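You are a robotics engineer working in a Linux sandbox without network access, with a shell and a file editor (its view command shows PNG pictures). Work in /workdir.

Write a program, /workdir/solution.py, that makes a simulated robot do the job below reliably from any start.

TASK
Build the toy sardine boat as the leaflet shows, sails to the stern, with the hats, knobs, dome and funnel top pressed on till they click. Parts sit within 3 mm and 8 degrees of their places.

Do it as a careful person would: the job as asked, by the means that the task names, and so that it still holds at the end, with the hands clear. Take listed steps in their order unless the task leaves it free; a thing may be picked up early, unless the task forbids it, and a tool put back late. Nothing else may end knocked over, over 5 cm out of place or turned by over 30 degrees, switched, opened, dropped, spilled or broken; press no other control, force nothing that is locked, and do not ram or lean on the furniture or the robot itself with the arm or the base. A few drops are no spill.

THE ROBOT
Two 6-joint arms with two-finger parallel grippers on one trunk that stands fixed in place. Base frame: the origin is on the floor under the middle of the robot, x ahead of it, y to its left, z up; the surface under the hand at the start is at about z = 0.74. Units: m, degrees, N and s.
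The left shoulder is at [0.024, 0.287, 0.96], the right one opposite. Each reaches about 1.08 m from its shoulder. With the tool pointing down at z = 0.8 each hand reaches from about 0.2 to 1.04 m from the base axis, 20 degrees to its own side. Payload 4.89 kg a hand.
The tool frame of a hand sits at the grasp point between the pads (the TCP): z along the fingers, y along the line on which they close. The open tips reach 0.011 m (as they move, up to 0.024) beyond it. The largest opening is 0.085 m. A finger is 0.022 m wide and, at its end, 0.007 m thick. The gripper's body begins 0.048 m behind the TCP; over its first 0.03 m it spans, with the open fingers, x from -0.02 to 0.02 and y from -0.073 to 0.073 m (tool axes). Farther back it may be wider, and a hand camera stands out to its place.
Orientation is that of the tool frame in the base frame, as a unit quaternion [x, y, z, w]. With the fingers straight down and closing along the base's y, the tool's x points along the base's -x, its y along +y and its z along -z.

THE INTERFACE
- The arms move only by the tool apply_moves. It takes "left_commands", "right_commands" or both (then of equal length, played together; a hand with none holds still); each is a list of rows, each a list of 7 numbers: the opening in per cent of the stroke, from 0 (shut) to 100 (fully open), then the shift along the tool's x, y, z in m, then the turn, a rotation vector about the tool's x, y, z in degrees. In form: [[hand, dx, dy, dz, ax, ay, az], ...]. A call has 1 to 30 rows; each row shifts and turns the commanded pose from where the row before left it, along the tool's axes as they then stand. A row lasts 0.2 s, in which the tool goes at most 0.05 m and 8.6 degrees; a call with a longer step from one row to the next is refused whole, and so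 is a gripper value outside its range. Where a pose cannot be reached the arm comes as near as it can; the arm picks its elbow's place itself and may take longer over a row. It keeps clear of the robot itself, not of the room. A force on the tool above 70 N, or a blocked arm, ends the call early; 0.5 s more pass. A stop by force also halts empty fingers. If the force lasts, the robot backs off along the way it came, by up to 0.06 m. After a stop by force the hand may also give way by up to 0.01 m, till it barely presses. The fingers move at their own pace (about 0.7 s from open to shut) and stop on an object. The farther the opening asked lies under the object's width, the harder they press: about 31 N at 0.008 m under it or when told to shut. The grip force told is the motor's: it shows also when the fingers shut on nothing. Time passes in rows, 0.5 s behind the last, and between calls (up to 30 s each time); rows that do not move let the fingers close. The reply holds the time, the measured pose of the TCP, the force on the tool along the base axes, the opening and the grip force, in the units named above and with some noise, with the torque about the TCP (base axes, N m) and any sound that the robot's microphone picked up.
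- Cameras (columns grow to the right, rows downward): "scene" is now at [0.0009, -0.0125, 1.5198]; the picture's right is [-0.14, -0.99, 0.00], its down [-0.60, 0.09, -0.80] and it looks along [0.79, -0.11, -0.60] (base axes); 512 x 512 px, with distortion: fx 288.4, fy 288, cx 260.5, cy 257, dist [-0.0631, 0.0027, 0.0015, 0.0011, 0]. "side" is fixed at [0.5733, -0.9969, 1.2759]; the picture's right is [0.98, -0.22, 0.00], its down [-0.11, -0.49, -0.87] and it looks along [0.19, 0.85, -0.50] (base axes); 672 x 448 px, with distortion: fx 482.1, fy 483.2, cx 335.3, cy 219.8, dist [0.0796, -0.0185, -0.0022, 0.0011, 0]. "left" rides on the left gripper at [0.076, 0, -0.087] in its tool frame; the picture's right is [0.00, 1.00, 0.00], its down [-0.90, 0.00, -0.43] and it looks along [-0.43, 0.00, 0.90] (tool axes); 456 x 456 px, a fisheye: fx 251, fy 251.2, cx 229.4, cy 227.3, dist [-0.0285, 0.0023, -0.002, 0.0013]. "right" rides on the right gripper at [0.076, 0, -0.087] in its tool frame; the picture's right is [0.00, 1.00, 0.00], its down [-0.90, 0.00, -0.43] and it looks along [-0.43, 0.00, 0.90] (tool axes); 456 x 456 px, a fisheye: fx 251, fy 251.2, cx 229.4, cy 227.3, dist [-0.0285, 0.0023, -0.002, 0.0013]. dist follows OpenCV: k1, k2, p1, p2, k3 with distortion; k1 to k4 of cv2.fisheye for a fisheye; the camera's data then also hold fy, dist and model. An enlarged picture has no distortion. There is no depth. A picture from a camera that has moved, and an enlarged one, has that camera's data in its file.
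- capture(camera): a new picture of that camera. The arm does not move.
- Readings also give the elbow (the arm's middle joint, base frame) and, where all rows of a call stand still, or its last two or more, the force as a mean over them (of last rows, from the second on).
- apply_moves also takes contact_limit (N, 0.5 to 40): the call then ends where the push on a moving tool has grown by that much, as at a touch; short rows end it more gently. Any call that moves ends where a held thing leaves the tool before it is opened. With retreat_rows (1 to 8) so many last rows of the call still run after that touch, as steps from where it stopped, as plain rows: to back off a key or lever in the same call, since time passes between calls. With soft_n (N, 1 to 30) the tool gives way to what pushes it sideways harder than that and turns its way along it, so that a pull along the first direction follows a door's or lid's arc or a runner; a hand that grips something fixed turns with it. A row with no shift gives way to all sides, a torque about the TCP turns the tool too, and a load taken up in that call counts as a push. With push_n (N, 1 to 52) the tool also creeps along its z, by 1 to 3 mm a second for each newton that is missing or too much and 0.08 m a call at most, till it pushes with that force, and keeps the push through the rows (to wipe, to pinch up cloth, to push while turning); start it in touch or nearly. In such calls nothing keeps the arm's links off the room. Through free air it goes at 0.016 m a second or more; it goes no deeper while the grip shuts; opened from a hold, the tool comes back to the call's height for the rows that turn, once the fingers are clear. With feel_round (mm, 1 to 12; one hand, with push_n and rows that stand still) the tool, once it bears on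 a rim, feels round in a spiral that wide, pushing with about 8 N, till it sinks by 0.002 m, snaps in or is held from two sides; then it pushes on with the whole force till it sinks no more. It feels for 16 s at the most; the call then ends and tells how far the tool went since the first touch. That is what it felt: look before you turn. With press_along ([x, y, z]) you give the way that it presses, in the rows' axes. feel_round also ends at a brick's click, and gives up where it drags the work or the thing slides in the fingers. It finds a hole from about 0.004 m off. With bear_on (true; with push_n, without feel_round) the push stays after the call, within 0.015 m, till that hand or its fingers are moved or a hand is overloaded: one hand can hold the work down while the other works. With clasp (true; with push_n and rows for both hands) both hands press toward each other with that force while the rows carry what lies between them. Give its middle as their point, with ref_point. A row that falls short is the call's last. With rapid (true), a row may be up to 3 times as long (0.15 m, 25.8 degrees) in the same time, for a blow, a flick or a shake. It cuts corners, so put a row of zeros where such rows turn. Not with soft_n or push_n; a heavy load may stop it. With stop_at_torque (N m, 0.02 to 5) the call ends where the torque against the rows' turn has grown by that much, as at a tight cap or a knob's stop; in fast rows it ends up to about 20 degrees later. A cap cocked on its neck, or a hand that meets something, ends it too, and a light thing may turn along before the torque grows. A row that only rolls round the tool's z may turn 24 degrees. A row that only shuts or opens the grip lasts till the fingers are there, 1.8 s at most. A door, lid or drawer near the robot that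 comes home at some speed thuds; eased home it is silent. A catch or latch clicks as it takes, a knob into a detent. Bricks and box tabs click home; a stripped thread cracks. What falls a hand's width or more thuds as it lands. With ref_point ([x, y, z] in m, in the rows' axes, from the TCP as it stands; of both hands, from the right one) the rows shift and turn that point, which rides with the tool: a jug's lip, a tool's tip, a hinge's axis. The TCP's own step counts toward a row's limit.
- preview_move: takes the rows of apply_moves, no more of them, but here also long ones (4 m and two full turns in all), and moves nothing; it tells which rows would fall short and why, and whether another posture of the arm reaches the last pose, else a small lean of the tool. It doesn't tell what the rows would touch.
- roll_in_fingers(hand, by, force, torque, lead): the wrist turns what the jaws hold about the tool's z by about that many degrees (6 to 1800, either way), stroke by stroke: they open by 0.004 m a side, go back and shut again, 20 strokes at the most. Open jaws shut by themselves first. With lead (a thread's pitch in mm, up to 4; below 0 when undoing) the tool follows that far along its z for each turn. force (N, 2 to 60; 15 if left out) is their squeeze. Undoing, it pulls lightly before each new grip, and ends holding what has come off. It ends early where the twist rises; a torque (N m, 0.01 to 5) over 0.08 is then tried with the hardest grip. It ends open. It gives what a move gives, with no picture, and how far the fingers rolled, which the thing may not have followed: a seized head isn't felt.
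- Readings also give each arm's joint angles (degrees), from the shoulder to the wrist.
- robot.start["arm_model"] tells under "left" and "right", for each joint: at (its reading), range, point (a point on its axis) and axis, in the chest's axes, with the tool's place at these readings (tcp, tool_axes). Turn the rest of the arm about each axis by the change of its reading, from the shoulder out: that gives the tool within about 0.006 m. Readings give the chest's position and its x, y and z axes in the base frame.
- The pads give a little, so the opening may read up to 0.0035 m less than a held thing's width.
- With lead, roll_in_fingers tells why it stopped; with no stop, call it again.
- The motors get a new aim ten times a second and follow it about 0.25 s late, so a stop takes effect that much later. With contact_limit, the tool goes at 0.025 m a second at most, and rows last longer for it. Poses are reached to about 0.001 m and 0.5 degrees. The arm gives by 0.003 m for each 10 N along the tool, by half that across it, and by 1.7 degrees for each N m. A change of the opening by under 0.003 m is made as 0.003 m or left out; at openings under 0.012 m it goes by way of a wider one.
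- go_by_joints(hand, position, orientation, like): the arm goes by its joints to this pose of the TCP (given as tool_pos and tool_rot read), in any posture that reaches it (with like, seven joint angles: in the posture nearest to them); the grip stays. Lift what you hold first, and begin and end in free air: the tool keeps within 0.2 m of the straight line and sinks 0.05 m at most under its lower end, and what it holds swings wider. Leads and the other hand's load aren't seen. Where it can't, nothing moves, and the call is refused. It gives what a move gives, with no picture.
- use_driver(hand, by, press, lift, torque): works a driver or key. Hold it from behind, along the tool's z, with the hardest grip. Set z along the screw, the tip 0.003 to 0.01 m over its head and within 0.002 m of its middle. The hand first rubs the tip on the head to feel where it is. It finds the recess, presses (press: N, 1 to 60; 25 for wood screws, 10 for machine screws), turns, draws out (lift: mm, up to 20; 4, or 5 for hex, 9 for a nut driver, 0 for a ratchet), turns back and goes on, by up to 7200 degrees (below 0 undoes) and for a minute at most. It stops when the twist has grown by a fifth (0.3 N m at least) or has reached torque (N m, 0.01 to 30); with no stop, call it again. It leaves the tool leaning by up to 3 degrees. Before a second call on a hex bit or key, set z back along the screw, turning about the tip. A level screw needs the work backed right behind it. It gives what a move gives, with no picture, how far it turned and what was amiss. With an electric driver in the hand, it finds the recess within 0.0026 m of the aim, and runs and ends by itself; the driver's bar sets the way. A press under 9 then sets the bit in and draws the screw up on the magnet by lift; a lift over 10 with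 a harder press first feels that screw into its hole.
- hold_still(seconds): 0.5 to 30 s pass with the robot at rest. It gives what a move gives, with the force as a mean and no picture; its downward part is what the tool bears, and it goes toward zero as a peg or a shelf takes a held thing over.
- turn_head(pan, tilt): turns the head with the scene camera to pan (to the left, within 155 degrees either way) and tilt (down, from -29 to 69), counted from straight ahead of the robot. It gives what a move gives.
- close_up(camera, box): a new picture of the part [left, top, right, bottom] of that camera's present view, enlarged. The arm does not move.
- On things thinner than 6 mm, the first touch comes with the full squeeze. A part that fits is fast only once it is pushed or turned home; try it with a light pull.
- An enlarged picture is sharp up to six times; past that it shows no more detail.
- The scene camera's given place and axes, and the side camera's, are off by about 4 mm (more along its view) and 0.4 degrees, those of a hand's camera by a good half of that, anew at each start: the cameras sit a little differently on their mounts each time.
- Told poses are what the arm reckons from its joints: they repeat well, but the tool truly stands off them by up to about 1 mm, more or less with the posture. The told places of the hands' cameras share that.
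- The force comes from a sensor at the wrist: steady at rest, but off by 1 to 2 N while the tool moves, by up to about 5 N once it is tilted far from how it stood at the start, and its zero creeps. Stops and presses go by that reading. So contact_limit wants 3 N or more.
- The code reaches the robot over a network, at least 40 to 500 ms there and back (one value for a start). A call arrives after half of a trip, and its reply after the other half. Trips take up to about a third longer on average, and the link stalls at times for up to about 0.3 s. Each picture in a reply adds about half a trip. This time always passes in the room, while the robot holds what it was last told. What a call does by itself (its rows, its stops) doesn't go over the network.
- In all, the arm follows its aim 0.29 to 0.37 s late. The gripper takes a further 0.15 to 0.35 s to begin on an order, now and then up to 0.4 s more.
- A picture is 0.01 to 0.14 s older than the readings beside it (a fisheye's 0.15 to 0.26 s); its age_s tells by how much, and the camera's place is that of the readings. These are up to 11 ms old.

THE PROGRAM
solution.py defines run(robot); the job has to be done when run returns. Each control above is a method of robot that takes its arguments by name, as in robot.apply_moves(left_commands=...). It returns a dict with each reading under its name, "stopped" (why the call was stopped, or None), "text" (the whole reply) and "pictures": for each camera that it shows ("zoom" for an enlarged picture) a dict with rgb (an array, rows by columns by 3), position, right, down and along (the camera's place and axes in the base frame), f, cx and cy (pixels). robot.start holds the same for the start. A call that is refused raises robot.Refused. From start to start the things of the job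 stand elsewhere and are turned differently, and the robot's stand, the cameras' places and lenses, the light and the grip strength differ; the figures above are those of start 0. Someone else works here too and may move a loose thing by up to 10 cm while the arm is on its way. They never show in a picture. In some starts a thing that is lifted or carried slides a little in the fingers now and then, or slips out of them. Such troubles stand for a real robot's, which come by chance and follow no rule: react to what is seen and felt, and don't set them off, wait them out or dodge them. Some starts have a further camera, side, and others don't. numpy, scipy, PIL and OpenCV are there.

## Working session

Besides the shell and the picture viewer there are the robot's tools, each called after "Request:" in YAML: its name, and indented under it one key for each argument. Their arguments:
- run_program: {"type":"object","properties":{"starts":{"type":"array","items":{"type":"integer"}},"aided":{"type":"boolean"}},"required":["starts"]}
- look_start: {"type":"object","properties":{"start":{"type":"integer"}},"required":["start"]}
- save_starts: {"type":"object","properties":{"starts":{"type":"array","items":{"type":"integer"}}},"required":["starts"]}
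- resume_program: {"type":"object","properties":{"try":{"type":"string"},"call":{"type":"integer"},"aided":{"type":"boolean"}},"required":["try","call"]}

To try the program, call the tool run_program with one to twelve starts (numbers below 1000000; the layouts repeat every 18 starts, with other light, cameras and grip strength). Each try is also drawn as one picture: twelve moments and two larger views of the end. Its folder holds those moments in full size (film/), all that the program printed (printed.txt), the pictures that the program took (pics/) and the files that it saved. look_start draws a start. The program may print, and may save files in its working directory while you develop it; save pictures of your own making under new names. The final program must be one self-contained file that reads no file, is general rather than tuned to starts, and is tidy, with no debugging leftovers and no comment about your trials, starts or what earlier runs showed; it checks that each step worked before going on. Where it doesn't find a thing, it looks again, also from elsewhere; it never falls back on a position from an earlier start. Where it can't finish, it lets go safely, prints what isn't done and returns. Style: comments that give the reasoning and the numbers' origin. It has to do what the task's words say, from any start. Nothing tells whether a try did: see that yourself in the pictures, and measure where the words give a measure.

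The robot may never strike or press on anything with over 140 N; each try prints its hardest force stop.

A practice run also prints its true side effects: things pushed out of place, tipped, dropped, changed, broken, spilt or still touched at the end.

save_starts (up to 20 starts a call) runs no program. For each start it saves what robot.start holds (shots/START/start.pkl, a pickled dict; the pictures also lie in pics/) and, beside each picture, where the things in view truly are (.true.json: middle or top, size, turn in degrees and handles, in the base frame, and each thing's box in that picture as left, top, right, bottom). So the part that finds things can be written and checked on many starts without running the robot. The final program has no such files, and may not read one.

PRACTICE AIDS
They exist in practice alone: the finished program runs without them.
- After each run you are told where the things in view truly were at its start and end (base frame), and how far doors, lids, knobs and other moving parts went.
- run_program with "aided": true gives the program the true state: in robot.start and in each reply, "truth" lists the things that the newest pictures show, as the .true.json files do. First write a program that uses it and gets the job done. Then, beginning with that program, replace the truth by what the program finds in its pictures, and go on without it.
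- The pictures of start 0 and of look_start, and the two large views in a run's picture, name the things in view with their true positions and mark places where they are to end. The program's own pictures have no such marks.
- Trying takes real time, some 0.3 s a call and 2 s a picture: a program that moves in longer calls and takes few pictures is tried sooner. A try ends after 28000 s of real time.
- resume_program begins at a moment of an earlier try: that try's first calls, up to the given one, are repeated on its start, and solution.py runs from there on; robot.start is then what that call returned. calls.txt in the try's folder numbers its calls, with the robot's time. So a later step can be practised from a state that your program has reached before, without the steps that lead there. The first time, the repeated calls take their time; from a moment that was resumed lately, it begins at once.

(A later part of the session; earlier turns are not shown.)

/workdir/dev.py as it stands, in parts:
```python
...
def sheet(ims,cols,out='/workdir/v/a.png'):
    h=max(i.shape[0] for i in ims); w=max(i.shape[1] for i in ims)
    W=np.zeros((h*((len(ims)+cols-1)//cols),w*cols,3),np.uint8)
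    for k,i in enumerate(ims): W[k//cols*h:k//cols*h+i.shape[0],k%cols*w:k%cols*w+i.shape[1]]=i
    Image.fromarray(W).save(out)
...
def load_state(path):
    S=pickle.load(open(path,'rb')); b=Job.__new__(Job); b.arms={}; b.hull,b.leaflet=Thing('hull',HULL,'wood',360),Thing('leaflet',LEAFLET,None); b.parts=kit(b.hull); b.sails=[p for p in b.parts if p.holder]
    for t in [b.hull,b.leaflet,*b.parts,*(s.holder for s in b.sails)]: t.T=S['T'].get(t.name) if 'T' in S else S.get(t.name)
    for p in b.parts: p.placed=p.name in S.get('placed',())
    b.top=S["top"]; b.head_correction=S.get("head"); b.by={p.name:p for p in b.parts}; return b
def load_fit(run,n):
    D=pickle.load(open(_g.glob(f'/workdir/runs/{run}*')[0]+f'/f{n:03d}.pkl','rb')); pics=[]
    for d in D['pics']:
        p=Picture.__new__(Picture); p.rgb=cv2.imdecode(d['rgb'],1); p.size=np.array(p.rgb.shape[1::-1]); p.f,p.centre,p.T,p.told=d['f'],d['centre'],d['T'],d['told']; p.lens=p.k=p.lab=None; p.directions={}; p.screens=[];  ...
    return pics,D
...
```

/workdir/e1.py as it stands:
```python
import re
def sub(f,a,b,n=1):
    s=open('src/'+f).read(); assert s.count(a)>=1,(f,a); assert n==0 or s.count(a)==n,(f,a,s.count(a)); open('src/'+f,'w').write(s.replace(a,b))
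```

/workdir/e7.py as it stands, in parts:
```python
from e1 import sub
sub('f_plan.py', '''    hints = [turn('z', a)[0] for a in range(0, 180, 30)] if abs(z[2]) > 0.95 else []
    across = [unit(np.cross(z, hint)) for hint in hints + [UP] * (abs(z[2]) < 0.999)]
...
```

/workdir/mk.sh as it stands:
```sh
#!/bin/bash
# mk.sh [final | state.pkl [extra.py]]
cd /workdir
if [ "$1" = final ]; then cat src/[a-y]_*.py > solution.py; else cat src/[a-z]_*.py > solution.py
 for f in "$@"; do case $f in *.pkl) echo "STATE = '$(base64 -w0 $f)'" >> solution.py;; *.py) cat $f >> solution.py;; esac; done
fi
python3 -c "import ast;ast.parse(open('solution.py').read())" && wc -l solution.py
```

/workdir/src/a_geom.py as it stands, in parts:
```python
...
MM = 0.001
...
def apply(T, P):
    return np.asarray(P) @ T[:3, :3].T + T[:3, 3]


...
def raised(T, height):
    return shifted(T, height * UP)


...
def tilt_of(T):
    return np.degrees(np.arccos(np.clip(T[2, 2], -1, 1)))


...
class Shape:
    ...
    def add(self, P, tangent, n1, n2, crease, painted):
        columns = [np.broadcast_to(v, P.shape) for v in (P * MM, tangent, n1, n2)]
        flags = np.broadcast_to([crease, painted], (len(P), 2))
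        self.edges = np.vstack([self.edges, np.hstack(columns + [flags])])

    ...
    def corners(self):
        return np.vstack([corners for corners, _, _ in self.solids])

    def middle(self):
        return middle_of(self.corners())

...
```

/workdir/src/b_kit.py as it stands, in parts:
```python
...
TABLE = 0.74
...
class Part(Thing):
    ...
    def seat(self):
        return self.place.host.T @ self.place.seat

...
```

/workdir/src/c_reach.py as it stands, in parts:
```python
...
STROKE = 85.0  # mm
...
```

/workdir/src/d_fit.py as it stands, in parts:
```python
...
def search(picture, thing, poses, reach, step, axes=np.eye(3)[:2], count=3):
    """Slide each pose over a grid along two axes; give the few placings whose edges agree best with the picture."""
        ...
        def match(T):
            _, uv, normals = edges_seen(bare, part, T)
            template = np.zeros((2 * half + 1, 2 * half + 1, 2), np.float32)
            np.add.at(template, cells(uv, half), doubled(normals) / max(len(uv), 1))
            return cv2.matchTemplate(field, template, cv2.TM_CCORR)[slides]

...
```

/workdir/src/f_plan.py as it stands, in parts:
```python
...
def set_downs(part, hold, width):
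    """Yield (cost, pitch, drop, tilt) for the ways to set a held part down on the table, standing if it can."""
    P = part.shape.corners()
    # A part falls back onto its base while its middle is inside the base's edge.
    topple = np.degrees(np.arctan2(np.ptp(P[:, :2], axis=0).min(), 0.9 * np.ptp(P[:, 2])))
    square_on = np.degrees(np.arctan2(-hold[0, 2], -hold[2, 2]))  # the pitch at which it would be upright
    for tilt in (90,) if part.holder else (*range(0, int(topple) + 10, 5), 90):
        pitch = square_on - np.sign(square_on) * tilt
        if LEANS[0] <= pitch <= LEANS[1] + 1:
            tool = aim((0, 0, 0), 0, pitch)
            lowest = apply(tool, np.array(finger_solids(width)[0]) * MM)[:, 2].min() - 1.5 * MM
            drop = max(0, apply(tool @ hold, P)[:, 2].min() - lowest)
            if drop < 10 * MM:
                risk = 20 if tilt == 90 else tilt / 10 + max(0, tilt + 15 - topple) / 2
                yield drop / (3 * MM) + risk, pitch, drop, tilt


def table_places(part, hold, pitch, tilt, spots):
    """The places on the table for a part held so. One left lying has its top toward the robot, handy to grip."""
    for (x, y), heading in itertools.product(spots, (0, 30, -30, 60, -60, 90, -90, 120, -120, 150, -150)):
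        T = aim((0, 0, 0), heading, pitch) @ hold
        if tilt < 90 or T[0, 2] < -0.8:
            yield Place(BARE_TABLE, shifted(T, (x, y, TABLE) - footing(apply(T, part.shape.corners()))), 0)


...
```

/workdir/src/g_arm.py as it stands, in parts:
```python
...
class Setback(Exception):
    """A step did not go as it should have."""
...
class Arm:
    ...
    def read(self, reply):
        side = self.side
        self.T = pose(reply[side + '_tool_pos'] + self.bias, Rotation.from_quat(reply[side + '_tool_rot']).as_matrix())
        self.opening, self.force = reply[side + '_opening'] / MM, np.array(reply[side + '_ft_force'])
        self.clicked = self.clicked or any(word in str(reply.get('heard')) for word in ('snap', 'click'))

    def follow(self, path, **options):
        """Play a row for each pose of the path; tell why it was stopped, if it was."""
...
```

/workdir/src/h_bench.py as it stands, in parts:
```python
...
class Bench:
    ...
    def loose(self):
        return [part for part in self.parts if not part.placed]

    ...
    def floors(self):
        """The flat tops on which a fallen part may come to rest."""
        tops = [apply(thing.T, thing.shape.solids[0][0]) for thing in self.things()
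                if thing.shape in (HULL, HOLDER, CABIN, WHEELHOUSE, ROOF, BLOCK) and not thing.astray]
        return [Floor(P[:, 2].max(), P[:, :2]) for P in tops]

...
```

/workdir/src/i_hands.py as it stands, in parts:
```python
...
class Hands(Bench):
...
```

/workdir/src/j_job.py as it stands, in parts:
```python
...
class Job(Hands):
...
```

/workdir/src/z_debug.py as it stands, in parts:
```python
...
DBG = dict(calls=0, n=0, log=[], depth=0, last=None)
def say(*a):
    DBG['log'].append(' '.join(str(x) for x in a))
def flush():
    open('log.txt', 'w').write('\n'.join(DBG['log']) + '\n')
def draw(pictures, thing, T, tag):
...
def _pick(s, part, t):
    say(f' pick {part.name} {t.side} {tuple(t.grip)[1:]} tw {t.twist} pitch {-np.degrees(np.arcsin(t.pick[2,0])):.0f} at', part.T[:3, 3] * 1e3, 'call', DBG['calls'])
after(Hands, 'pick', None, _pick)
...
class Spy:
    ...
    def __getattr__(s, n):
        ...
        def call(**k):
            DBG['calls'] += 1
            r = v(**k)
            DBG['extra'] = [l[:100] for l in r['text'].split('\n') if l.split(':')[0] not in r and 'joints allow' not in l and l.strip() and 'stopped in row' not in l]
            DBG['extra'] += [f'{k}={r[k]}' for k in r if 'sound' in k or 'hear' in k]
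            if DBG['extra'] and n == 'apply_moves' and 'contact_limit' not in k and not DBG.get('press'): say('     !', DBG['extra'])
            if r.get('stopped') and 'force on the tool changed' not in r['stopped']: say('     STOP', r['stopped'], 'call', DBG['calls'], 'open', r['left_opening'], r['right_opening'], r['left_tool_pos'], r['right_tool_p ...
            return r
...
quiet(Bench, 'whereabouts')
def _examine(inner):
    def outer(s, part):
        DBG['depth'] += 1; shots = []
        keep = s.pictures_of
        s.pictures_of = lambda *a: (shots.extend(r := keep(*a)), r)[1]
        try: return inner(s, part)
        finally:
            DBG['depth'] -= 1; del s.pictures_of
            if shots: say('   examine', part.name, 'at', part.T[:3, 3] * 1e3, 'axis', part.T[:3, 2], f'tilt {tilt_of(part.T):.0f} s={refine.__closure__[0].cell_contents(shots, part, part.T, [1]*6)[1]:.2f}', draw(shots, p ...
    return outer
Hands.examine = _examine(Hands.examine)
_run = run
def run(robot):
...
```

```bash
cd /workdir; cat > e8.py <<'EOF'
from e1 import sub
sub('f_plan.py', "(*range(0, int(topple) + 10, 5), 90):", "(*range(0, int(topple) + 10, 5), 90, 180):")
sub('f_plan.py', "risk = 20 if tilt == 90 else tilt / 10 + max(0, tilt + 15 - topple) / 2", "risk = 10 + tilt / 9 if tilt >= 90 else tilt / 10 + max(0, tilt + 15 - topple) / 2")
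sub('f_plan.py', "        if tilt < 90 or T[0, 2] < -0.8:", "        if tilt != 90 or T[0, 2] < -0.8:")
s = open('src/z_debug.py').read()
i = s.index("def _examine(inner):"); j = s.index("_run = run")
s = s[:i] + '''_lies = how_it_lies
def how_it_lies(pictures, part, *a):
    DBG['depth'] += 1
    try: T, sup = _lies(pictures, part, *a)
    finally: DBG['depth'] -= 1
    say('   examine', part.name, 'guess', apply(part.T, part.shape.middle()) * 1e3, 'is', apply(T, part.shape.middle()) * 1e3, 'axis', np.round(T[:3, 2] * 100), f'tilt {tilt_of(T):.0f} s=', np.round(sup * 100), draw(pictures, part, T, ''))
    return T, sup
''' + s[j:]
s = s.replace("            DBG['extra'] = [l[:100]", "            for t in r.get('truth') or (): DBG.setdefault('truth', {})[t['name']] = t\n            DBG['extra'] = [l[:100]")
s = s.replace("if l.split(':')[0] not in r and", "if l.split(':')[0] not in r and 'truth' not in l[:12] and")
s = s.replace("{tuple(t.grip)[1:]}", "{np.array(t.grip[1:6], float)}")
open('src/z_debug.py', 'w').write(s)
EOF
python3 e8.py; cat > x4.py <<'EOF'
# drop test
DROP = dict(rng=None, done=set(), P=0.5)
_pick0 = Hands.pick
def _pick1(s, part, t):
    if DROP['rng'] is None: DROP['rng'] = np.random.default_rng(int(abs(s.arms['left'].correction[0, 3]) * 1e9) % 100000)
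    _pick0(s, part, t)
    if part.name not in DROP['done']:
        DROP['done'].add(part.name); DROP['armed'] = DROP['rng'].random() < DROP['P']
Hands.pick = _pick1
_travel0, _go0 = Arm.travel, Arm.go
def _travel1(s, corners):
    if s.part and DROP.pop('armed', 0): DROP['now'] = True
    _travel0(s, corners)
def _go1(s, path):
    if DROP.pop('now', 0):
        k = int(DROP['rng'].integers(1, max(2, len(path) - 1)))
        s.follow(path[:k])
        part, s.part = s.part, None
        s.jaws = min(STROKE, s.opening + 14); s.follow(path[k:k + 3] or [s.aimed]); s.follow([s.aimed]); s.jaws = 0; s.follow([s.aimed] * 4); s.part = part
        say('DROP', part.name, 'at', s.T[:3, 3] * 1e3, f'{k}/{len(path)}')
        raise Setback(f'test drop of {part.name}')
    _go0(s, path)
Arm.travel, Arm.go = _travel1, _go1
TN = {'cabin': 'boat cabin', 'wheelhouse': 'boat wheelhouse', 'roof': 'wheelhouse roof', 'funnel': 'boat funnel', 'red lamp': 'red boat lamp', 'green lamp': 'green boat lamp', 'lifebuoy': 'boat lifebuoy', 'skipper': 'toy skipper', 'deckhand': 'toy deckhand', 'aft sardine block': 'sardine block', 'fore sardine block': 'sardine block'}
def _build(s):
    goes, in_order = collections.Counter(), False
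    while s.loose():
        part = s.loose()[0]
        goes[part] += 1
        if goes[part] > 7:
            say('GIVEUP', part.name); print('GIVEUP', part.name)
            gone = [p for p in s.loose() if p is part or p.place.host is part or (part in s.parts[:4] and p.place.host is s.hull and -0.08 < p.place.seat[0, 3] < -0.04)]
            s.parts = [p for p in s.parts if p not in gone]; s.sails = [p for p in s.sails if p not in gone]
            continue
        in_order = (in_order or attempt(s.take_stock))
        t = DBG.get('truth', {}).get(TN.get(part.name, part.name))
        if part.astray and t: say('   truth', t['centre'], 'yaw', t['yaw'], 'tilt', t['tilt'])
        in_order = in_order and attempt(s.advance, part)
Job.build = _build
def attempt(step, *a):
    try: step(*a)
    except Setback as e: return False
    except Exception as e: say('ERROR', traceback.format_exc()); print('ERROR', repr(e)); flush(); return False
    return True
EOF
./mk.sh x4.py; timeout 300 python3 t8.py 3 "white hat" 2>/dev/null
```

```text
2334 solution.py
white hat
   11
   0.70,-0.21 ax-150 t118: [-58>25 t35 dz1] [0>nan t0 dz0 ok]
   0.71,-0.05 ax172 t180: [-45>45 t90 dz0] [-58>7 t25 dz0] [0>nan t0 dz0 ok]
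   0.72,0.19 ax141 t118: [-58>25 t35 dz1] [0>nan t0 dz0 ok]
   0.88,0.37 ax-127 t180: [45>-45 t90 dz0] [-58>7 t25 dz0] [0>nan t0 dz0 ok]
   0.94,-0.16 ax-39 t118: [-15>-58 t75 dz0] [-58>2 t15 dz1] [0>nan t0 dz0 ok]
   0.69,0.17 ax33 t180: [-45>45 t90 dz0] [-58>7 t25 dz0] [0>nan t0 dz0 ok]
```

Request:
run_program:
  starts: [218,219,220,221,222,223]
  aided: true

```text
start 218: the program ran to its end; ended at 1289 s after 522 calls; force stops 0; side effects: none; picture: runs/024_start218/film.png
truly, at the start (base frame, m): boat hull middle [0.905, 0.232, 0.805], turned 92.0 degrees; boat cabin middle [0.674, 0.704, 0.752], turned 74.0 degrees; boat wheelhouse middle [0.983, 0.598, 0.751], turned -141.0 degrees; wheelhouse roof middle [0.788, 0.605, 0.744], turned 21.0 degrees; boat funnel middle [0.751, 0.201, 0.753], turned -106.0 degrees; red boat lamp middle [0.762, 0.51, 0.749], turned 144.0 degrees; green boat lamp middle [0.71, 0.035, 0.749], turned 115.0 degrees; boat lifebuoy middle [0.736, 0.415, 0.744], turned 64.0 degrees; sardine block middle [0.974, -0.088, 0.749], turned -83.0 degrees; sardine block middle [0.774, 0.283, 0.749], turned 12.0 degrees; toy skipper middle [0.673, -0.02, 0.764], turned -117.0 degrees; toy deckhand middle [1.005, -0.013, 0.764], turned 160.0 degrees; main sail middle [0.864, -0.107, 0.844], turned 175.0 degrees; mizzen sail middle [0.863, 0.493, 0.82], turned 176.0 degrees; funnel top middle [0.654, 0.491, 0.746], turned -120.0 degrees; radar dome middle [0.746, 0.153, 0.751], turned 20.0 degrees
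truly, at the end (base frame, m): boat hull middle [0.905, 0.231, 0.805], turned 92.0 degrees; boat cabin middle [0.908, 0.171, 0.794], turned -87.0 degrees; boat wheelhouse middle [0.908, 0.17, 0.817], turned 93.0 degrees; wheelhouse roof middle [0.907, 0.171, 0.832], turned -87.0 degrees; boat funnel middle [0.909, 0.152, 0.849], turned -109.0 degrees; red boat lamp middle [0.863, 0.325, 0.791], turned 124.0 degrees; green boat lamp middle [0.939, 0.328, 0.791], turned 141.0 degrees; boat lifebuoy middle [0.899, 0.38, 0.786], turned 96.0 degrees; sardine block middle [0.904, 0.242, 0.791], turned -88.0 degrees; sardine block middle [0.903, 0.279, 0.791], turned -88.0 degrees; toy skipper middle [0.944, 0.099, 0.806], turned -164.0 degrees; toy deckhand middle [0.877, 0.096, 0.806], turned 175.0 degrees; main sail middle [0.904, 0.28, 0.874], turned 92.0 degrees; mizzen sail middle [0.914, 0.028, 0.85], turned 92.0 degrees; funnel top middle [0.908, 0.152, 0.868], turned -128.0 degrees; radar dome middle [0.907, 0.19, 0.847], turned -1.0 degrees
The boat is built.

start 219: the program ran to its end; ended at 4727 s after 888 calls; force stops 0; side effects: none; picture: runs/024_start219/film.png
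truly, at the start (base frame, m): boat hull middle [0.888, 0.025, 0.805], turned -89.0 degrees; boat cabin middle [0.707, 0.128, 0.752], turned 107.0 degrees; boat wheelhouse middle [1.009, 0.388, 0.751], turned 171.0 degrees; wheelhouse roof middle [0.873, 0.449, 0.744], turned -142.0 degrees; boat funnel middle [0.757, 0.265, 0.753], turned 158.0 degrees; red boat lamp middle [0.675, -0.049, 0.749], turned -149.0 degrees; green boat lamp middle [0.741, -0.301, 0.749], turned -166.0 degrees; boat lifebuoy middle [0.724, -0.093, 0.744], turned -25.0 degrees; sardine block middle [0.988, -0.272, 0.749], turned -11.0 degrees; sardine block middle [0.686, -0.311, 0.749], turned 100.0 degrees; toy skipper middle [0.658, -0.189, 0.764], turned 71.0 degrees; toy deckhand middle [0.745, -0.369, 0.764], turned -28.0 degrees; main sail middle [0.875, -0.321, 0.844], turned 173.0 degrees; mizzen sail middle [0.823, 0.336, 0.82], turned 170.0 degrees; funnel top middle [0.91, 0.288, 0.746], turned -135.0 degrees; radar dome middle [0.74, 0.036, 0.751], turned -176.0 degrees
truly, at the end (base frame, m): boat hull middle [0.888, 0.025, 0.805], turned -89.0 degrees; boat cabin middle [0.887, 0.085, 0.794], turned 91.0 degrees; boat wheelhouse middle [0.887, 0.086, 0.817], turned 91.0 degrees; wheelhouse roof middle [0.887, 0.086, 0.832], turned 91.0 degrees; boat funnel middle [0.887, 0.104, 0.849], turned 142.0 degrees; red boat lamp middle [0.927, -0.07, 0.791], turned -164.0 degrees; green boat lamp middle [0.851, -0.071, 0.791], turned -115.0 degrees; boat lifebuoy middle [0.891, -0.125, 0.786], turned 4.0 degrees; sardine block middle [0.889, -0.023, 0.791], turned -89.0 degrees; sardine block middle [0.889, 0.014, 0.791], turned -89.0 degrees; toy skipper middle [0.852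, 0.159, 0.806], turned 37.0 degrees; toy deckhand middle [0.919, 0.16, 0.806], turned -57.0 degrees; main sail middle [0.98, -0.075, 0.767], turned 119.0 degrees; mizzen sail middle [0.882, 0.242, 0.767], turned 91.0 degrees; funnel top middle [0.887, 0.104, 0.868], turned -69.0 degrees; radar dome middle [0.887, 0.066, 0.847], turned -73.0 degrees
GIVEUP mizzen sail
GIVEUP main sail
The boat is built.

start 220: the program ran to its end; ended at 1796 s after 667 calls; force stops 0; side effects: none; picture: runs/024_start220/film.png
truly, at the start (base frame, m): boat hull middle [0.872, -0.046, 0.805], turned -92.0 degrees; boat cabin middle [0.672, 0.266, 0.752], turned -50.0 degrees; boat wheelhouse middle [0.69, 0.384, 0.751], turned 27.0 degrees; wheelhouse roof middle [0.81, 0.384, 0.744], turned 166.0 degrees; boat funnel middle [0.868, 0.525, 0.753], turned 102.0 degrees; red boat lamp middle [0.736, -0.125, 0.749], turned -18.0 degrees; green boat lamp middle [0.69, 0.01, 0.749], turned -22.0 degrees; boat lifebuoy middle [0.762, 0.006, 0.744], turned 1.0 degrees; sardine block middle [0.706, -0.193, 0.749], turned -111.0 degrees; sardine block middle [0.745, 0.089, 0.749], turned 63.0 degrees; toy skipper middle [0.93, -0.479, 0.764], turned 68.0 degrees; toy deckhand middle [0.803, -0.41, 0.764], turned -174.0 degrees; main sail middle [0.992, -0.382, 0.844], turned -157.0 degrees; mizzen sail middle [0.877, 0.275, 0.82], turned 167.0 degrees; funnel top middle [0.899, 0.204, 0.746], turned -67.0 degrees; radar dome middle [0.669, 0.156, 0.751], turned 16.0 degrees
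truly, at the end (base frame, m): boat hull middle [0.872, -0.046, 0.805], turned -92.0 degrees; boat cabin middle [0.873, 0.014, 0.794], turned -92.0 degrees; boat wheelhouse middle [0.873, 0.013, 0.817], turned -92.0 degrees; wheelhouse roof middle [0.873, 0.014, 0.832], turned -92.0 degrees; boat funnel middle [0.874, 0.032, 0.849], turned 59.0 degrees; red boat lamp middle [0.907, -0.144, 0.791], turned 143.0 degrees; green boat lamp middle [0.831, -0.141, 0.791], turned 144.0 degrees; boat lifebuoy middle [0.868, -0.197, 0.786], turned 29.0 degrees; sardine block middle [0.871, -0.095, 0.791], turned -92.0 degrees; sardine block middle [0.872, -0.057, 0.791], turned 88.0 degrees; toy skipper middle [0.842, 0.089, 0.806], turned 58.0 degrees; toy deckhand middle [0.908, 0.087, 0.806], turned -176.0 degrees; main sail middle [0.87, -0.096, 0.874], turned -92.0 degrees; mizzen sail middle [0.877, 0.156, 0.85], turned -92.0 degrees; funnel top middle [0.908, 0.273, 0.746], turned -87.0 degrees; radar dome middle [0.873, -0.005, 0.847], turned 56.0 degrees
GIVEUP funnel top
The boat is built.

start 221: the program ran to its end; ended at 1910 s after 620 calls; force stops 0; side effects: none; picture: runs/024_start221/film.png
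truly, at the start (base frame, m): boat hull middle [0.93, 0.043, 0.805], turned -94.0 degrees; boat cabin middle [0.924, 0.461, 0.752], turned 37.0 degrees; boat wheelhouse middle [0.745, 0.29, 0.751], turned -156.0 degrees; wheelhouse roof middle [0.67, 0.422, 0.744], turned -164.0 degrees; boat funnel middle [0.735, 0.212, 0.753], turned -44.0 degrees; red boat lamp middle [0.85, 0.374, 0.749], turned 131.0 degrees; green boat lamp middle [0.797, 0.158, 0.749], turned -164.0 degrees; boat lifebuoy middle [0.738, 0.156, 0.744], turned 1.0 degrees; sardine block middle [0.754, -0.364, 0.749], turned 159.0 degrees; sardine block middle [0.954, -0.239, 0.749], turned 154.0 degrees; toy skipper middle [0.759, 0.057, 0.764], turned 175.0 degrees; toy deckhand middle [0.722, -0.051, 0.764], turned -26.0 degrees; main sail middle [0.788, -0.28, 0.844], turned 149.0 degrees; mizzen sail middle [0.973, 0.352, 0.82], turned -176.0 degrees; funnel top middle [0.679, 0.163, 0.746], turned 5.0 degrees; radar dome middle [0.807, -0.091, 0.751], turned -54.0 degrees
truly, at the end (base frame, m): boat hull middle [0.929, 0.043, 0.805], turned -94.0 degrees; boat cabin middle [0.934, 0.102, 0.794], turned 86.0 degrees; boat wheelhouse middle [0.934, 0.103, 0.817], turned -95.0 degrees; wheelhouse roof middle [0.933, 0.103, 0.832], turned -94.0 degrees; boat funnel middle [0.935, 0.122, 0.849], turned -65.0 degrees; red boat lamp middle [0.96, -0.056, 0.791], turned 96.0 degrees; green boat lamp middle [0.857, 0.043, 0.749], turned -167.0 degrees; boat lifebuoy middle [0.917, -0.106, 0.786], turned 10.0 degrees; sardine block middle [0.929, 0.032, 0.791], turned -95.0 degrees; sardine block middle [0.925, -0.006, 0.791], turned 86.0 degrees; toy skipper middle [0.906, 0.179, 0.806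], turned 112.0 degrees; toy deckhand middle [0.973, 0.174, 0.806], turned -64.0 degrees; main sail middle [0.926, -0.006, 0.874], turned -94.0 degrees; mizzen sail middle [0.944, 0.245, 0.85], turned -94.0 degrees; funnel top middle [0.935, 0.122, 0.868], turned -74.0 degrees; radar dome middle [0.932, 0.084, 0.847], turned -102.0 degrees
GIVEUP green lamp
The boat is built.

start 222: the program ran to its end; ended at 3170 s after 956 calls; force stops 0; side effects: none; picture: runs/024_start222/film.png
truly, at the start (base frame, m): boat hull middle [0.893, 0.074, 0.805], turned -91.0 degrees; boat cabin middle [0.711, 0.509, 0.752], turned -117.0 degrees; boat wheelhouse middle [1.052, 0.423, 0.751], turned -125.0 degrees; wheelhouse roof middle [0.707, 0.119, 0.744], turned 24.0 degrees; boat funnel middle [0.798, 0.53, 0.753], turned 31.0 degrees; red boat lamp middle [0.686, 0.244, 0.749], turned -136.0 degrees; green boat lamp middle [0.768, -0.066, 0.749], turned -114.0 degrees; boat lifebuoy middle [0.737, -0.015, 0.744], turned -110.0 degrees; sardine block middle [0.837, -0.257, 0.749], turned 91.0 degrees; sardine block middle [0.801, -0.192, 0.749], turned 79.0 degrees; toy skipper middle [0.717, -0.279, 0.764], turned 11.0 degrees; toy deckhand middle [0.801, 0.006, 0.764], turned 1.0 degrees; main sail middle [0.938, -0.354, 0.844], turned -157.0 degrees; mizzen sail middle [0.852, 0.354, 0.82], turned 167.0 degrees; funnel top middle [0.751, 0.217, 0.746], turned -112.0 degrees; radar dome middle [0.773, 0.429, 0.751], turned 34.0 degrees
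truly, at the end (base frame, m): boat hull middle [0.893, 0.074, 0.805], turned -91.0 degrees; boat cabin middle [0.894, 0.135, 0.794], turned -91.0 degrees; boat wheelhouse middle [0.894, 0.134, 0.817], turned -91.0 degrees; wheelhouse roof middle [0.894, 0.135, 0.832], turned -91.0 degrees; boat funnel middle [0.895, 0.153, 0.849], turned -3.0 degrees; red boat lamp middle [0.929, -0.023, 0.791], turned -149.0 degrees; green boat lamp middle [0.854, -0.021, 0.791], turned -132.0 degrees; boat lifebuoy middle [0.891, -0.076, 0.786], turned -61.0 degrees; sardine block middle [0.893, 0.026, 0.791], turned -91.0 degrees; sardine block middle [0.893, 0.063, 0.791], turned -91.0 degrees; toy skipper middle [0.863, 0.209, 0.806], turned 11.0 degrees; toy deckhand middle [0.928, 0.208, 0.806], turned 42.0 degrees; main sail middle [0.893, 0.025, 0.874], turned -91.0 degrees; mizzen sail middle [0.69, 0.138, 0.744], turned -120.0 degrees; funnel top middle [0.895, 0.153, 0.868], turned 164.0 degrees; radar dome middle [0.894, 0.115, 0.847], turned -24.0 degrees
GIVEUP red hat
GIVEUP mizzen sail
The boat is built.

start 223: the program ran to its end; ended at 3481 s after 933 calls; force stops 0; side effects: none; picture: runs/024_start223/film.png
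truly, at the start (base frame, m): boat hull middle [0.947, 0.143, 0.805], turned 93.0 degrees; boat cabin middle [0.746, 0.524, 0.752], turned 15.0 degrees; boat wheelhouse middle [0.719, 0.385, 0.751], turned 159.0 degrees; wheelhouse roof middle [0.858, 0.529, 0.744], turned -153.0 degrees; boat funnel middle [0.794, 0.038, 0.753], turned -8.0 degrees; red boat lamp middle [0.802, 0.213, 0.749], turned -21.0 degrees; green boat lamp middle [0.716, 0.237, 0.749], turned 41.0 degrees; boat lifebuoy middle [0.717, 0.142, 0.744], turned -93.0 degrees; sardine block middle [0.84, -0.131, 0.749], turned 39.0 degrees; sardine block middle [0.905, -0.335, 0.749], turned -27.0 degrees; toy skipper middle [0.778, -0.406, 0.764], turned -157.0 degrees; toy deckhand middle [0.84, 0.121, 0.764], turned 35.0 degrees; main sail middle [1.012, -0.182, 0.844], turned 145.0 degrees; mizzen sail middle [0.878, 0.403, 0.82], turned 168.0 degrees; funnel top middle [0.747, 0.62, 0.746], turned -88.0 degrees; radar dome middle [0.705, 0.307, 0.751], turned 86.0 degrees
truly, at the end (base frame, m): boat hull middle [0.947, 0.142, 0.805], turned 93.0 degrees; boat cabin middle [0.95, 0.082, 0.794], turned 93.0 degrees; boat wheelhouse middle [0.949, 0.082, 0.817], turned 93.0 degrees; wheelhouse roof middle [0.949, 0.083, 0.832], turned -87.0 degrees; boat funnel middle [0.951, 0.063, 0.849], turned -27.0 degrees; red boat lamp middle [0.904, 0.236, 0.791], turned -14.0 degrees; green boat lamp middle [0.98, 0.24, 0.791], turned 38.0 degrees; boat lifebuoy middle [0.939, 0.292, 0.786], turned -124.0 degrees; sardine block middle [0.944, 0.191, 0.791], turned -87.0 degrees; sardine block middle [0.947, 0.154, 0.791], turned -87.0 degrees; toy skipper middle [0.982, 0.022, 0.803], turned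 36.0 degrees; toy deckhand middle [0.921, 0.007, 0.806], turned 48.0 degrees; main sail middle [0.681, 0.221, 0.744], turned 90.0 degrees; mizzen sail middle [1.116, -0.064, 0.766], turned -167.0 degrees; funnel top middle [0.951, 0.063, 0.868], turned -118.0 degrees; radar dome middle [0.949, 0.101, 0.847], turned 32.0 degrees
GIVEUP skipper
GIVEUP mizzen sail
GIVEUP main sail
The boat is built.
```

```bash
cd /workdir; cat > stats5.py <<'EOF'
import sys,glob,re
for d in sorted(glob.glob(f'/workdir/runs/{sys.argv[1]}*')):
    ev={}; cur=None
    for l in open(d+'/log.txt'):
        if l.startswith('== '): cur=l[3:l.index(' call')]
        e=None
        if l.startswith('DROP'): e='DROP'
        elif 'examine' in l: e='ex'+re.search(r'tilt (\d+)',l)[1]+'/'+str(int(sorted(map(float,re.search(r's= \[([^]]*)\]',l)[1].split()))[-2]))
        elif l.startswith('SETBACK') and 'test drop' not in l: e='!'+l[8:l.index(' call')].replace('the '+cur,'').strip()[:22] if cur else l
        elif l.startswith('GIVEUP'): e='GIVEUP'
        elif l.startswith('ERROR'): e='ERROR'
        elif l.startswith(' put on table'): e='>tab'
        if e: ev.setdefault(cur,[]).append(e)
    print(d[-3:],open(d+'/log.txt').readlines()[-1].strip())
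    for k,v in ev.items():
        if v!=['>tab']: print('   ',k,':',', '.join(v))
EOF
python3 stats5.py 024
```

```text
218 end 522 1700
    wheelhouse : DROP, ex0/99
    funnel : DROP, ex0/100
    radar dome : DROP, ex0/100
    green lamp : DROP, ex0/97
    skipper : DROP, ex90/86, >tab
    white hat : DROP, ex0/82
    red hat : DROP, ex0/96
219 end 888 11121
    wheelhouse : DROP, ex0/97
    radar dome : DROP, ex91/84, !the right arm did not , ex91/84, >tab, ex0/96
    fore sardine block : >tab, DROP, ex180/98, >tab, ex90/98, >tab
    red lamp : DROP, ex0/99
    skipper : DROP, ex89/73, >tab
    red hat : DROP, ex0/96
    mizzen sail : DROP, ex137/25, !is not where it was se, ex120/3, !is not where it was se, ex86/50, !is not where it was se, ex0/66, !is not where it was se, ex73/0, !is not where it was se, ex146/20, !is not where it was se, GIVEUP
    main sail : DROP, ex69/28, !is not where it was se, ex60/68, !no grip takes  on from, ex108/87, !no grip takes  on from, ex172/44, !is not where it was se, ex7/36, !is not where it was se, ex108/86, !no grip takes  on from, GIVEUP
220 end 667 2293
    wheelhouse : DROP, ex0/80
    roof : DROP, ex0/86, >tab
    funnel top : !no grip takes  on from, !no grip takes  on from, !the fingers met someth, ex0/91, !no grip takes  on from, ex0/92, !no grip takes  on from, ex0/88, !no grip takes  on from, ex0/92, !no grip takes  on from, GIVEUP
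    aft sardine block : DROP, ex0/81
    green lamp : DROP, ex87/97, >tab, ex0/98
    red lamp : DROP, ex87/85, >tab, ex0/100
221 end 620 2563
    funnel : DROP, ex0/100
    radar dome : DROP, ex89/79, >tab, ex0/96
    funnel top : DROP, ex31/97, >tab
    aft sardine block : DROP, ex176/10, !is not where it was se, ex0/89, >tab
    fore sardine block : >tab, DROP, ex0/90
    green lamp : DROP, ex0/92, !no grip takes  on from, ex0/93, !no grip takes  on from, ex0/92, !no grip takes  on from, ex0/92, !no grip takes  on from, ex0/95, !no grip takes  on from, ex0/94, !no grip takes  on from, GIVEUP
    red hat : >tab, DROP, ex0/87
222 end 956 5079
    cabin : DROP, ex0/95
    roof : !is not to be seen, ex0/100
    funnel top : DROP, ex63/83, >tab, ex179/88, >tab, ex84/87, >tab
    aft sardine block : DROP, ex0/97
    fore sardine block : !is not where it was se, ex0/32, !is not where it was se, ex180/91, >tab, ex90/89, >tab
    lifebuoy : DROP, ex0/57
    green lamp : DROP, ex0/94
    deckhand : DROP, ex0/87
    red hat : DROP, ex0/11, !is not where it was se, ex0/96, !no grip takes  on from, ex137/42, !is not where it was se, ex176/66, !is not where it was se, ex0/95, !no grip takes  on from, ex0/24, !is not where it was se, GIVEUP
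    mizzen sail : DROP, ex98/90, >tab, ex91/91, >tab, ex91/88, >tab, ex91/88, >tab, ex91/87, >tab, ex91/87, >tab, GIVEUP
    main sail : DROP, ex75/87
223 end 933 7305
    cabin : DROP, ex0/98
    roof : DROP, ex0/99
    funnel : DROP, ex90/90, >tab
    funnel top : DROP, ex0/90, !does not go on, >tab, ex180/85, >tab, ex83/84, >tab, ex0/83
    lifebuoy : DROP, ex0/68
    skipper : DROP, ex141/3, !is not where it was se, ex135/3, !is not where it was se, ex146/33, !is not where it was se, ex63/76, !no grip takes  on from, ex63/75, !no grip takes  on from, ex63/75, !no grip takes  on from, GIVEUP
    mizzen sail : DROP, ex92/85, !no grip takes  on from, ex91/84, !no grip takes  on from, ex68/41, !is not where it was se, ex91/84, !no grip takes  on from, ex91/85, !no grip takes  on from, ex65/57, !no grip takes  on from, GIVEUP
    main sail : DROP, ex90/91, >tab, ex91/78, !is not where it was se, ex91/79, >tab, ex91/81, >tab, ex91/86, >tab, ex91/96, >tab, GIVEUP
```

```bash
cd /workdir; show(){ grep -v "^     \|^found\|locate boat" runs/024_start$1/log.txt | sed -n "/== $2 call/,/GIVEUP $2/p" | grep -v "^survey" | cut -c1-170 | head -$3; }; echo 220; show 220 "funnel top" 22; echo 222; show 222 "mizzen sail" 26 | grep -v "locate\|refine"; echo 223; show 223 "main sail" 30 | grep -v "locate\|refine"
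```

```text
220
== funnel top call 190 t=781
SETBACK no grip takes the funnel top on from where it is call 190
== funnel top call 211 t=856
SETBACK no grip takes the funnel top on from where it is call 211
 pick mizzen sail left [180.  10. 105.   0.   0.] tw 0 pitch -1 at [853.7 279.2 752.1] call 232
   locate mizzen sail's holder s=0.86 d= [ 0.3  0.6 -0.4 -0.  -0.  -0.1] f064
   locate mizzen sail s=0.68 d= [-0.4 -0.3  0.4  0.2  0.9  0.2] f065
 put on mizzen sail's holder call 240
   refine mizzen sail s=0.66 d= [ 0.3  0.   0.1  0.  -0.3 -6. ] f066
   refine mizzen sail s=0.67 d= [ 0.3  0.   0.1  0.1 -0.3 -6. ] f067
   refine mizzen sail s=0.66 d= [ 0.3  0.   0.1  0.  -0.3 -6. ] f068
   refine mizzen sail s=0.80 d= [ 0.3  0.1  0.1  0.1 -0.3 -3.1] f069
   refine mizzen sail s=0.83 d= [ 0.3 -0.   0.1  0.  -0.2 -1.2] f070
   refine mizzen sail s=0.82 d= [ 0.2 -0.1  0.2 -0.  -0.2 -0.2] f071
   refine mizzen sail s=0.73 d= [ 0.3 -0.1  0.1 -0.  -0.3  3.3] f072
   refine mizzen sail s=0.72 d= [ 0.3 -0.   0.1  0.  -0.3  7. ] f073
   refine mizzen sail s=0.72 d= [ 0.3 -0.   0.1 -0.  -0.3  7. ] f074
   refine mizzen sail s=0.72 d= [ 0.3 -0.1  0.1 -0.  -0.3  3.3] f075
   refine mizzen sail s=0.73 d= [ 0.3 -0.1  0.1 -0.  -0.3  3.2] f076
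   locate mizzen sail's holder s=0.97 d= [-0.8 -0.2 -0.1 -0.2 -0.3 -0.4] f077
 pick funnel top left [ 0. 25.  2.  0.  0.] tw 0 pitch -0 at [917.2 268.7 740. ] call 248
   locate funnel top s=0.95 d= [-8.2  3.1  0.7 -0.  -0.   0.2] f078
222
== mizzen sail call 716 t=2674
 pick mizzen sail left [180.  10. 105.   0.   0.] tw 0 pitch 14 at [827.6 359.2 752.1] call 716
 put on hull call 724
DROP mizzen sail at [896.  250.4 963.1] 15/20
SETBACK test drop of mizzen sail call 728
   truth [0.892, 0.388, 0.749] yaw 161.0 tilt 98
== mizzen sail call 744 t=3365
   examine mizzen sail guess [893.4 387.7 743.8] is [891.7 388.1 749.1] axis [ 28.  95. -14.] tilt 98 s= [93. 79. 90.] f173
 pick mizzen sail left [  0.  10. 127.   0.   0.] tw 0 pitch -0 at [851.  330.6 765.5] call 750
 put on table call 756
223
== main sail call 790 t=6123
 pick main sail right [180.  10. 155.   0.   0.] tw 0 pitch 34 at [ 968.6 -154.1  751.9] call 790
 put on main sail's holder call 798
DROP main sail at [ 966.6 -150.3  963. ] 3/5
SETBACK test drop of main sail call 802
   truth [1.069, -0.333, 0.744] yaw -123.0 tilt 90
== main sail call 810 t=6286
   examine main sail guess [1063.  -332.6  745.6] is [1070.  -334.3  745. ] axis [ 84. -54.  -1.] tilt 90 s= [91. 84. 99.] f175
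 pick main sail right [ 0. 16. 12.  0.  0.] tw 0 pitch -15 at [ 965.2 -324.7  746.6] call 816
 put on table call 823
   truth [0.68, -0.121, 0.754] yaw 92.0 tilt 90
== main sail call 831 t=6419
   examine main sail guess [ 680. -120.  746.] is [ 681.2 -121.8  754.6] axis [-100.   -3.   -2.] tilt 91 s= [97. 78. 19.] f188
 pick main sail left [ 0. 16. 12.  0.  0.] tw 0 pitch -0 at [773.2 -70.9 748.2] call 837
SETBACK the main sail is not where it was seen call 840
```

```bash
cd /workdir; sed -n '/== funnel top call/,/GIVEUP funnel top/p' runs/024_start220/log.txt | grep -v "refine\|^found\|locate boat" | sed 's/^survey.*\(funnel top=[^ ]*\).*\(mizzen sail=[^ ]*\).*/survey \1 \2/' | cut -c1-150 | head -24; grep -m1 "^survey" runs/024_start220/log.txt | cut -c1-700; grep -m1 "^survey" runs/019_start202/log.txt | cut -c1-700; grep -n "pick" runs/024_start220/log.txt | head -5 | cut -c1-120;  grep -n "pick" runs/019_start202/log.txt | head -9 | cut -c1-120
```

```text
== funnel top call 190 t=781
SETBACK no grip takes the funnel top on from where it is call 190
survey funnel top=910,272,-0 mizzen sail=854,279,167
== funnel top call 211 t=856
SETBACK no grip takes the funnel top on from where it is call 211
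survey funnel top=917,269,0 mizzen sail=854,279,167
 pick mizzen sail left [180.  10. 105.   0.   0.] tw 0 pitch -1 at [853.7 279.2 752.1] call 232
   locate mizzen sail's holder s=0.86 d= [ 0.3  0.6 -0.4 -0.  -0.  -0.1] f064
   locate mizzen sail s=0.68 d= [-0.4 -0.3  0.4  0.2  0.9  0.2] f065
     l n=11 [4]  z=881.0 short [ 1.   0.3 -0.5] F [ 0.9 -0.9  0.5] open 20.4
     l n=2   z=881.1 short [ 0.5  0.3 -0.4] F [ 0.9 -0.8  0.6] open 9.9
 put on mizzen sail's holder call 240
   locate mizzen sail's holder s=0.97 d= [-0.8 -0.2 -0.1 -0.2 -0.3 -0.4] f077
     l n=13 [5]  z=880.6 short [-0.1  0.1  1.2] F [ 0.5 -1.5  2.8] open 9.9
 pick funnel top left [ 0. 25.  2.  0.  0.] tw 0 pitch -0 at [917.2 268.7 740. ] call 248
   locate funnel top s=0.95 d= [-8.2  3.1  0.7 -0.  -0.   0.2] f078
     l n=6 [4] stop z=775.7 short [0.  0.2 9. ] F [ 0.4 -0.8  0.7] open 35.1
SETBACK the fingers met something beside the funnel top call 254
   truth [0.908, 0.273, 0.746] yaw -87.0 tilt 0
survey funnel top=909,272,-2 mizzen sail=853,279,-13
   truth [0.908, 0.273, 0.746] yaw -87.0 tilt 0
== funnel top call 262 t=1000
   examine funnel top guess [909.3 271.8 745.6] is [908.3 272.1 746.5] axis [  0.  -0. 100.] tilt 0 s= [88. 93. 91.] f081
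SETBACK no grip takes the funnel top on from where it is call 269
survey hull=873,-47,-92 leaflet=1034,-3,5 cabin=673,266,129 wheelhouse=691,384,27 roof=811,383,166 funnel=869,524,2 radar dome=670,156,-0 funnel top=900,203,-3 aft sardine block=745,88,63 fore sardine block=707,-193,69 lifebuoy=763,5,0 green lamp=690,9,-7 red lamp=737,-126,6 skipper=931,-480,1 deckhand=803,-411,1 white hat=716,-44,-0 red hat=969,-294,-0 mizzen sail=854,279,167 main sail=945,-403,-158 blue knob=730,487,4 gold knob=709,-383,1 mizzen sail's holder=854,279,167 main sail's holder=945,-403,-158
survey hull=873,-43,-92 leaflet=1015,5,5 cabin=674,270,129 wheelhouse=693,388,27 roof=812,387,166 funnel=870,529,1 radar dome=671,159,-0 funnel top=902,208,-2 aft sardine block=746,92,63 fore sardine block=708,-190,69 lifebuoy=764,9,-0 green lamp=692,13,1 red lamp=738,-122,4 skipper=932,-476,1 deckhand=804,-407,-1 white hat=717,-41,0 red hat=970,-290,0 mizzen sail=855,284,167 main sail=945,-399,-157 blue knob=732,492,4 gold knob=710,-379,5 mizzen sail's holder=855,283,167 main sail's holder=946,-399,-158
7: pick cabin right [90. 72.  8.  0.  0.] tw 0 pitch 35 at [672.9 265.8 740. ] call 18
20: pick wheelhouse left [ 0. 48.  6.  0.  0.] tw 0 pitch 15 at [691.4 383.7 740. ] call 33
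37: pick wheelhouse left [90. 64.  6.  0.  0.] tw 0 pitch 15 at [910.8 208.8 740. ] call 66
50: pick roof left [ 0.  56.   1.5  0.   0. ] tw 0 pitch 15 at [810.9 383.  740. ] call 80
68: pick roof left [90.  76.   1.5  0.   0. ] tw 15 pitch -0 at [925.  187.7 740. ] call 118
7: pick cabin right (90, 72, 8, 0, 0) tw 0 pitch 35 at [674.3 269.8 740. ] call 17
17: pick wheelhouse left (0, 48, 6, 0, 0) tw 0 pitch 15 at [692.7 388.1 740. ] call 34
31: pick roof left (0, 56, 1.5, 0, 0) tw 0 pitch 15 at [812.5 387.5 740. ] call 55
41: pick funnel left (0, 24, 10, 0, 0) tw 0 pitch 15 at [870.4 528.7 740. ] call 71
54: pick radar dome right (0, 20, 3, 0, 0) tw 0 pitch 15 at [671.4 159.4 740. ] call 90
68: pick funnel top left (0, 25, 2, 0, 0) tw 0 pitch 15 at [901.5 207.7 740. ] call 112
86: pick aft sardine block right (0, 50, 9.5, 0, 0) tw 0 pitch 0 at [746.5  91.6 740. ] call 135
96: pick fore sardine block right (0, 50, 9.5, 0, 0) tw 0 pitch 0 at [ 707.9 -189.7  740. ] call 151
106: pick lifebuoy right (0, 34, 1.5, 0, 0) tw 0 pitch 0 at [764.5   9.  740. ] call 165
```

```bash
cd /workdir; cat >> dev.py <<'EOF'
import re
def cases(run):
    """(name, state call, fit number, tilt, support) for each examine of a run"""
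    out=[]
    for l in open(_g.glob(f'/workdir/runs/{run}*')[0]+'/log.txt'):
        if m:=re.match(r'== (.*) call (\d+)',l): name,call=m[1],int(m[2])
        if 'examine' in l: out.append((name,call,int(l.split()[-1][1:]),int(re.search(r'tilt (\d+)',l)[1]),sorted(map(float,re.search(r's= \[([^]]*)\]',l)[1].split()))[-2]))
    return out
def load_case(run,n):
    name,call=next(c[:2] for c in cases(run) if c[2]==n)
    b=load_state(_g.glob(f'/workdir/runs/{run}*')[0]+f'/state{call}.pkl'); p=b.by[name]; p.T=load_fit(run,n)[1]['T']
    drops=np.array([TABLE]+[f.z for f in b.floors()])-p.corners()[:,2].min()
    if np.abs(drops).min()<2.5*MM: p.T=raised(p.T,drops[np.abs(drops).argmin()])
    return b,p
EOF
python3 - <<'EOF'
exec(open('/workdir/dev.py').read())
for s in (219,221,222,223): print(s,[(c[0][:6],)+c[2:] for c in cases(f'024_start{s}') if 'sail' in c[0] or c[0] in {221:'green lamp',222:'red hat',223:'skipper',219:''}[s]])
ims=[]
for s,name,k in ((219,'mizzen sail',0),(219,'main sail',2),(221,'green lamp',0),(222,'red hat',1),(223,'skipper',3),(223,'mizzen sail',0)):
    n=[c for c in cases(f'024_start{s}') if c[0]==name][k][2]
    im=np.array(Image.open(f'/workdir/runs/024_start{s}/f{n:03d}.jpg')); ims.append(cv2.resize(im,None,fx=.55,fy=.55,interpolation=cv2.INTER_AREA))
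sheet(ims,2)
EOF
```

```text
219 [('mizzen', 107, 137, 25.0), ('mizzen', 115, 120, 3.0), ('mizzen', 123, 86, 50.0), ('mizzen', 131, 0, 66.0), ('mizzen', 140, 73, 0.0), ('mizzen', 148, 146, 20.0), ('main s', 160, 69, 28.0), ('main s', 168, 60, 68.0), ('main s', 176, 108, 87.0), ('main s', 184, 172, 44.0), ('main s', 192, 7, 36.0), ('main s', 200, 108, 86.0)]
221 [('green ', 70, 0, 92.0), ('green ', 73, 0, 93.0), ('green ', 76, 0, 92.0), ('green ', 79, 0, 92.0), ('green ', 82, 0, 95.0), ('green ', 85, 0, 94.0)]
222 [('red ha', 126, 0, 11.0), ('red ha', 130, 0, 96.0), ('red ha', 138, 137, 42.0), ('red ha', 146, 176, 66.0), ('red ha', 155, 0, 95.0), ('red ha', 163, 0, 24.0), ('mizzen', 173, 98, 90.0), ('mizzen', 197, 91, 91.0), ('mizzen', 227, 91, 88.0), ('mizzen', 240, 91, 88.0), ('mizzen', 256, 91, 87.0), ('mizzen', 272, 91, 87.0), ('main s', 291, 75, 87.0)]
223 [('skippe', 106, 141, 3.0), ('skippe', 109, 135, 3.0), ('skippe', 112, 146, 33.0), ('skippe', 115, 63, 76.0), ('skippe', 118, 63, 75.0), ('skippe', 121, 63, 75.0), ('mizzen', 137, 92, 85.0), ('mizzen', 142, 91, 84.0), ('mizzen', 150, 68, 41.0), ('mizzen', 155, 91, 84.0), ('mizzen', 160, 91, 85.0), ('mizzen', 168, 65, 57.0), ('main s', 175, 90, 91.0), ('main s', 188, 91, 78.0), ('main s', 194, 91, 79.0), ('main s', 207, 91, 81.0), ('main s', 220, 91, 86.0), ('main s', 233, 91, 96.0)]
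```

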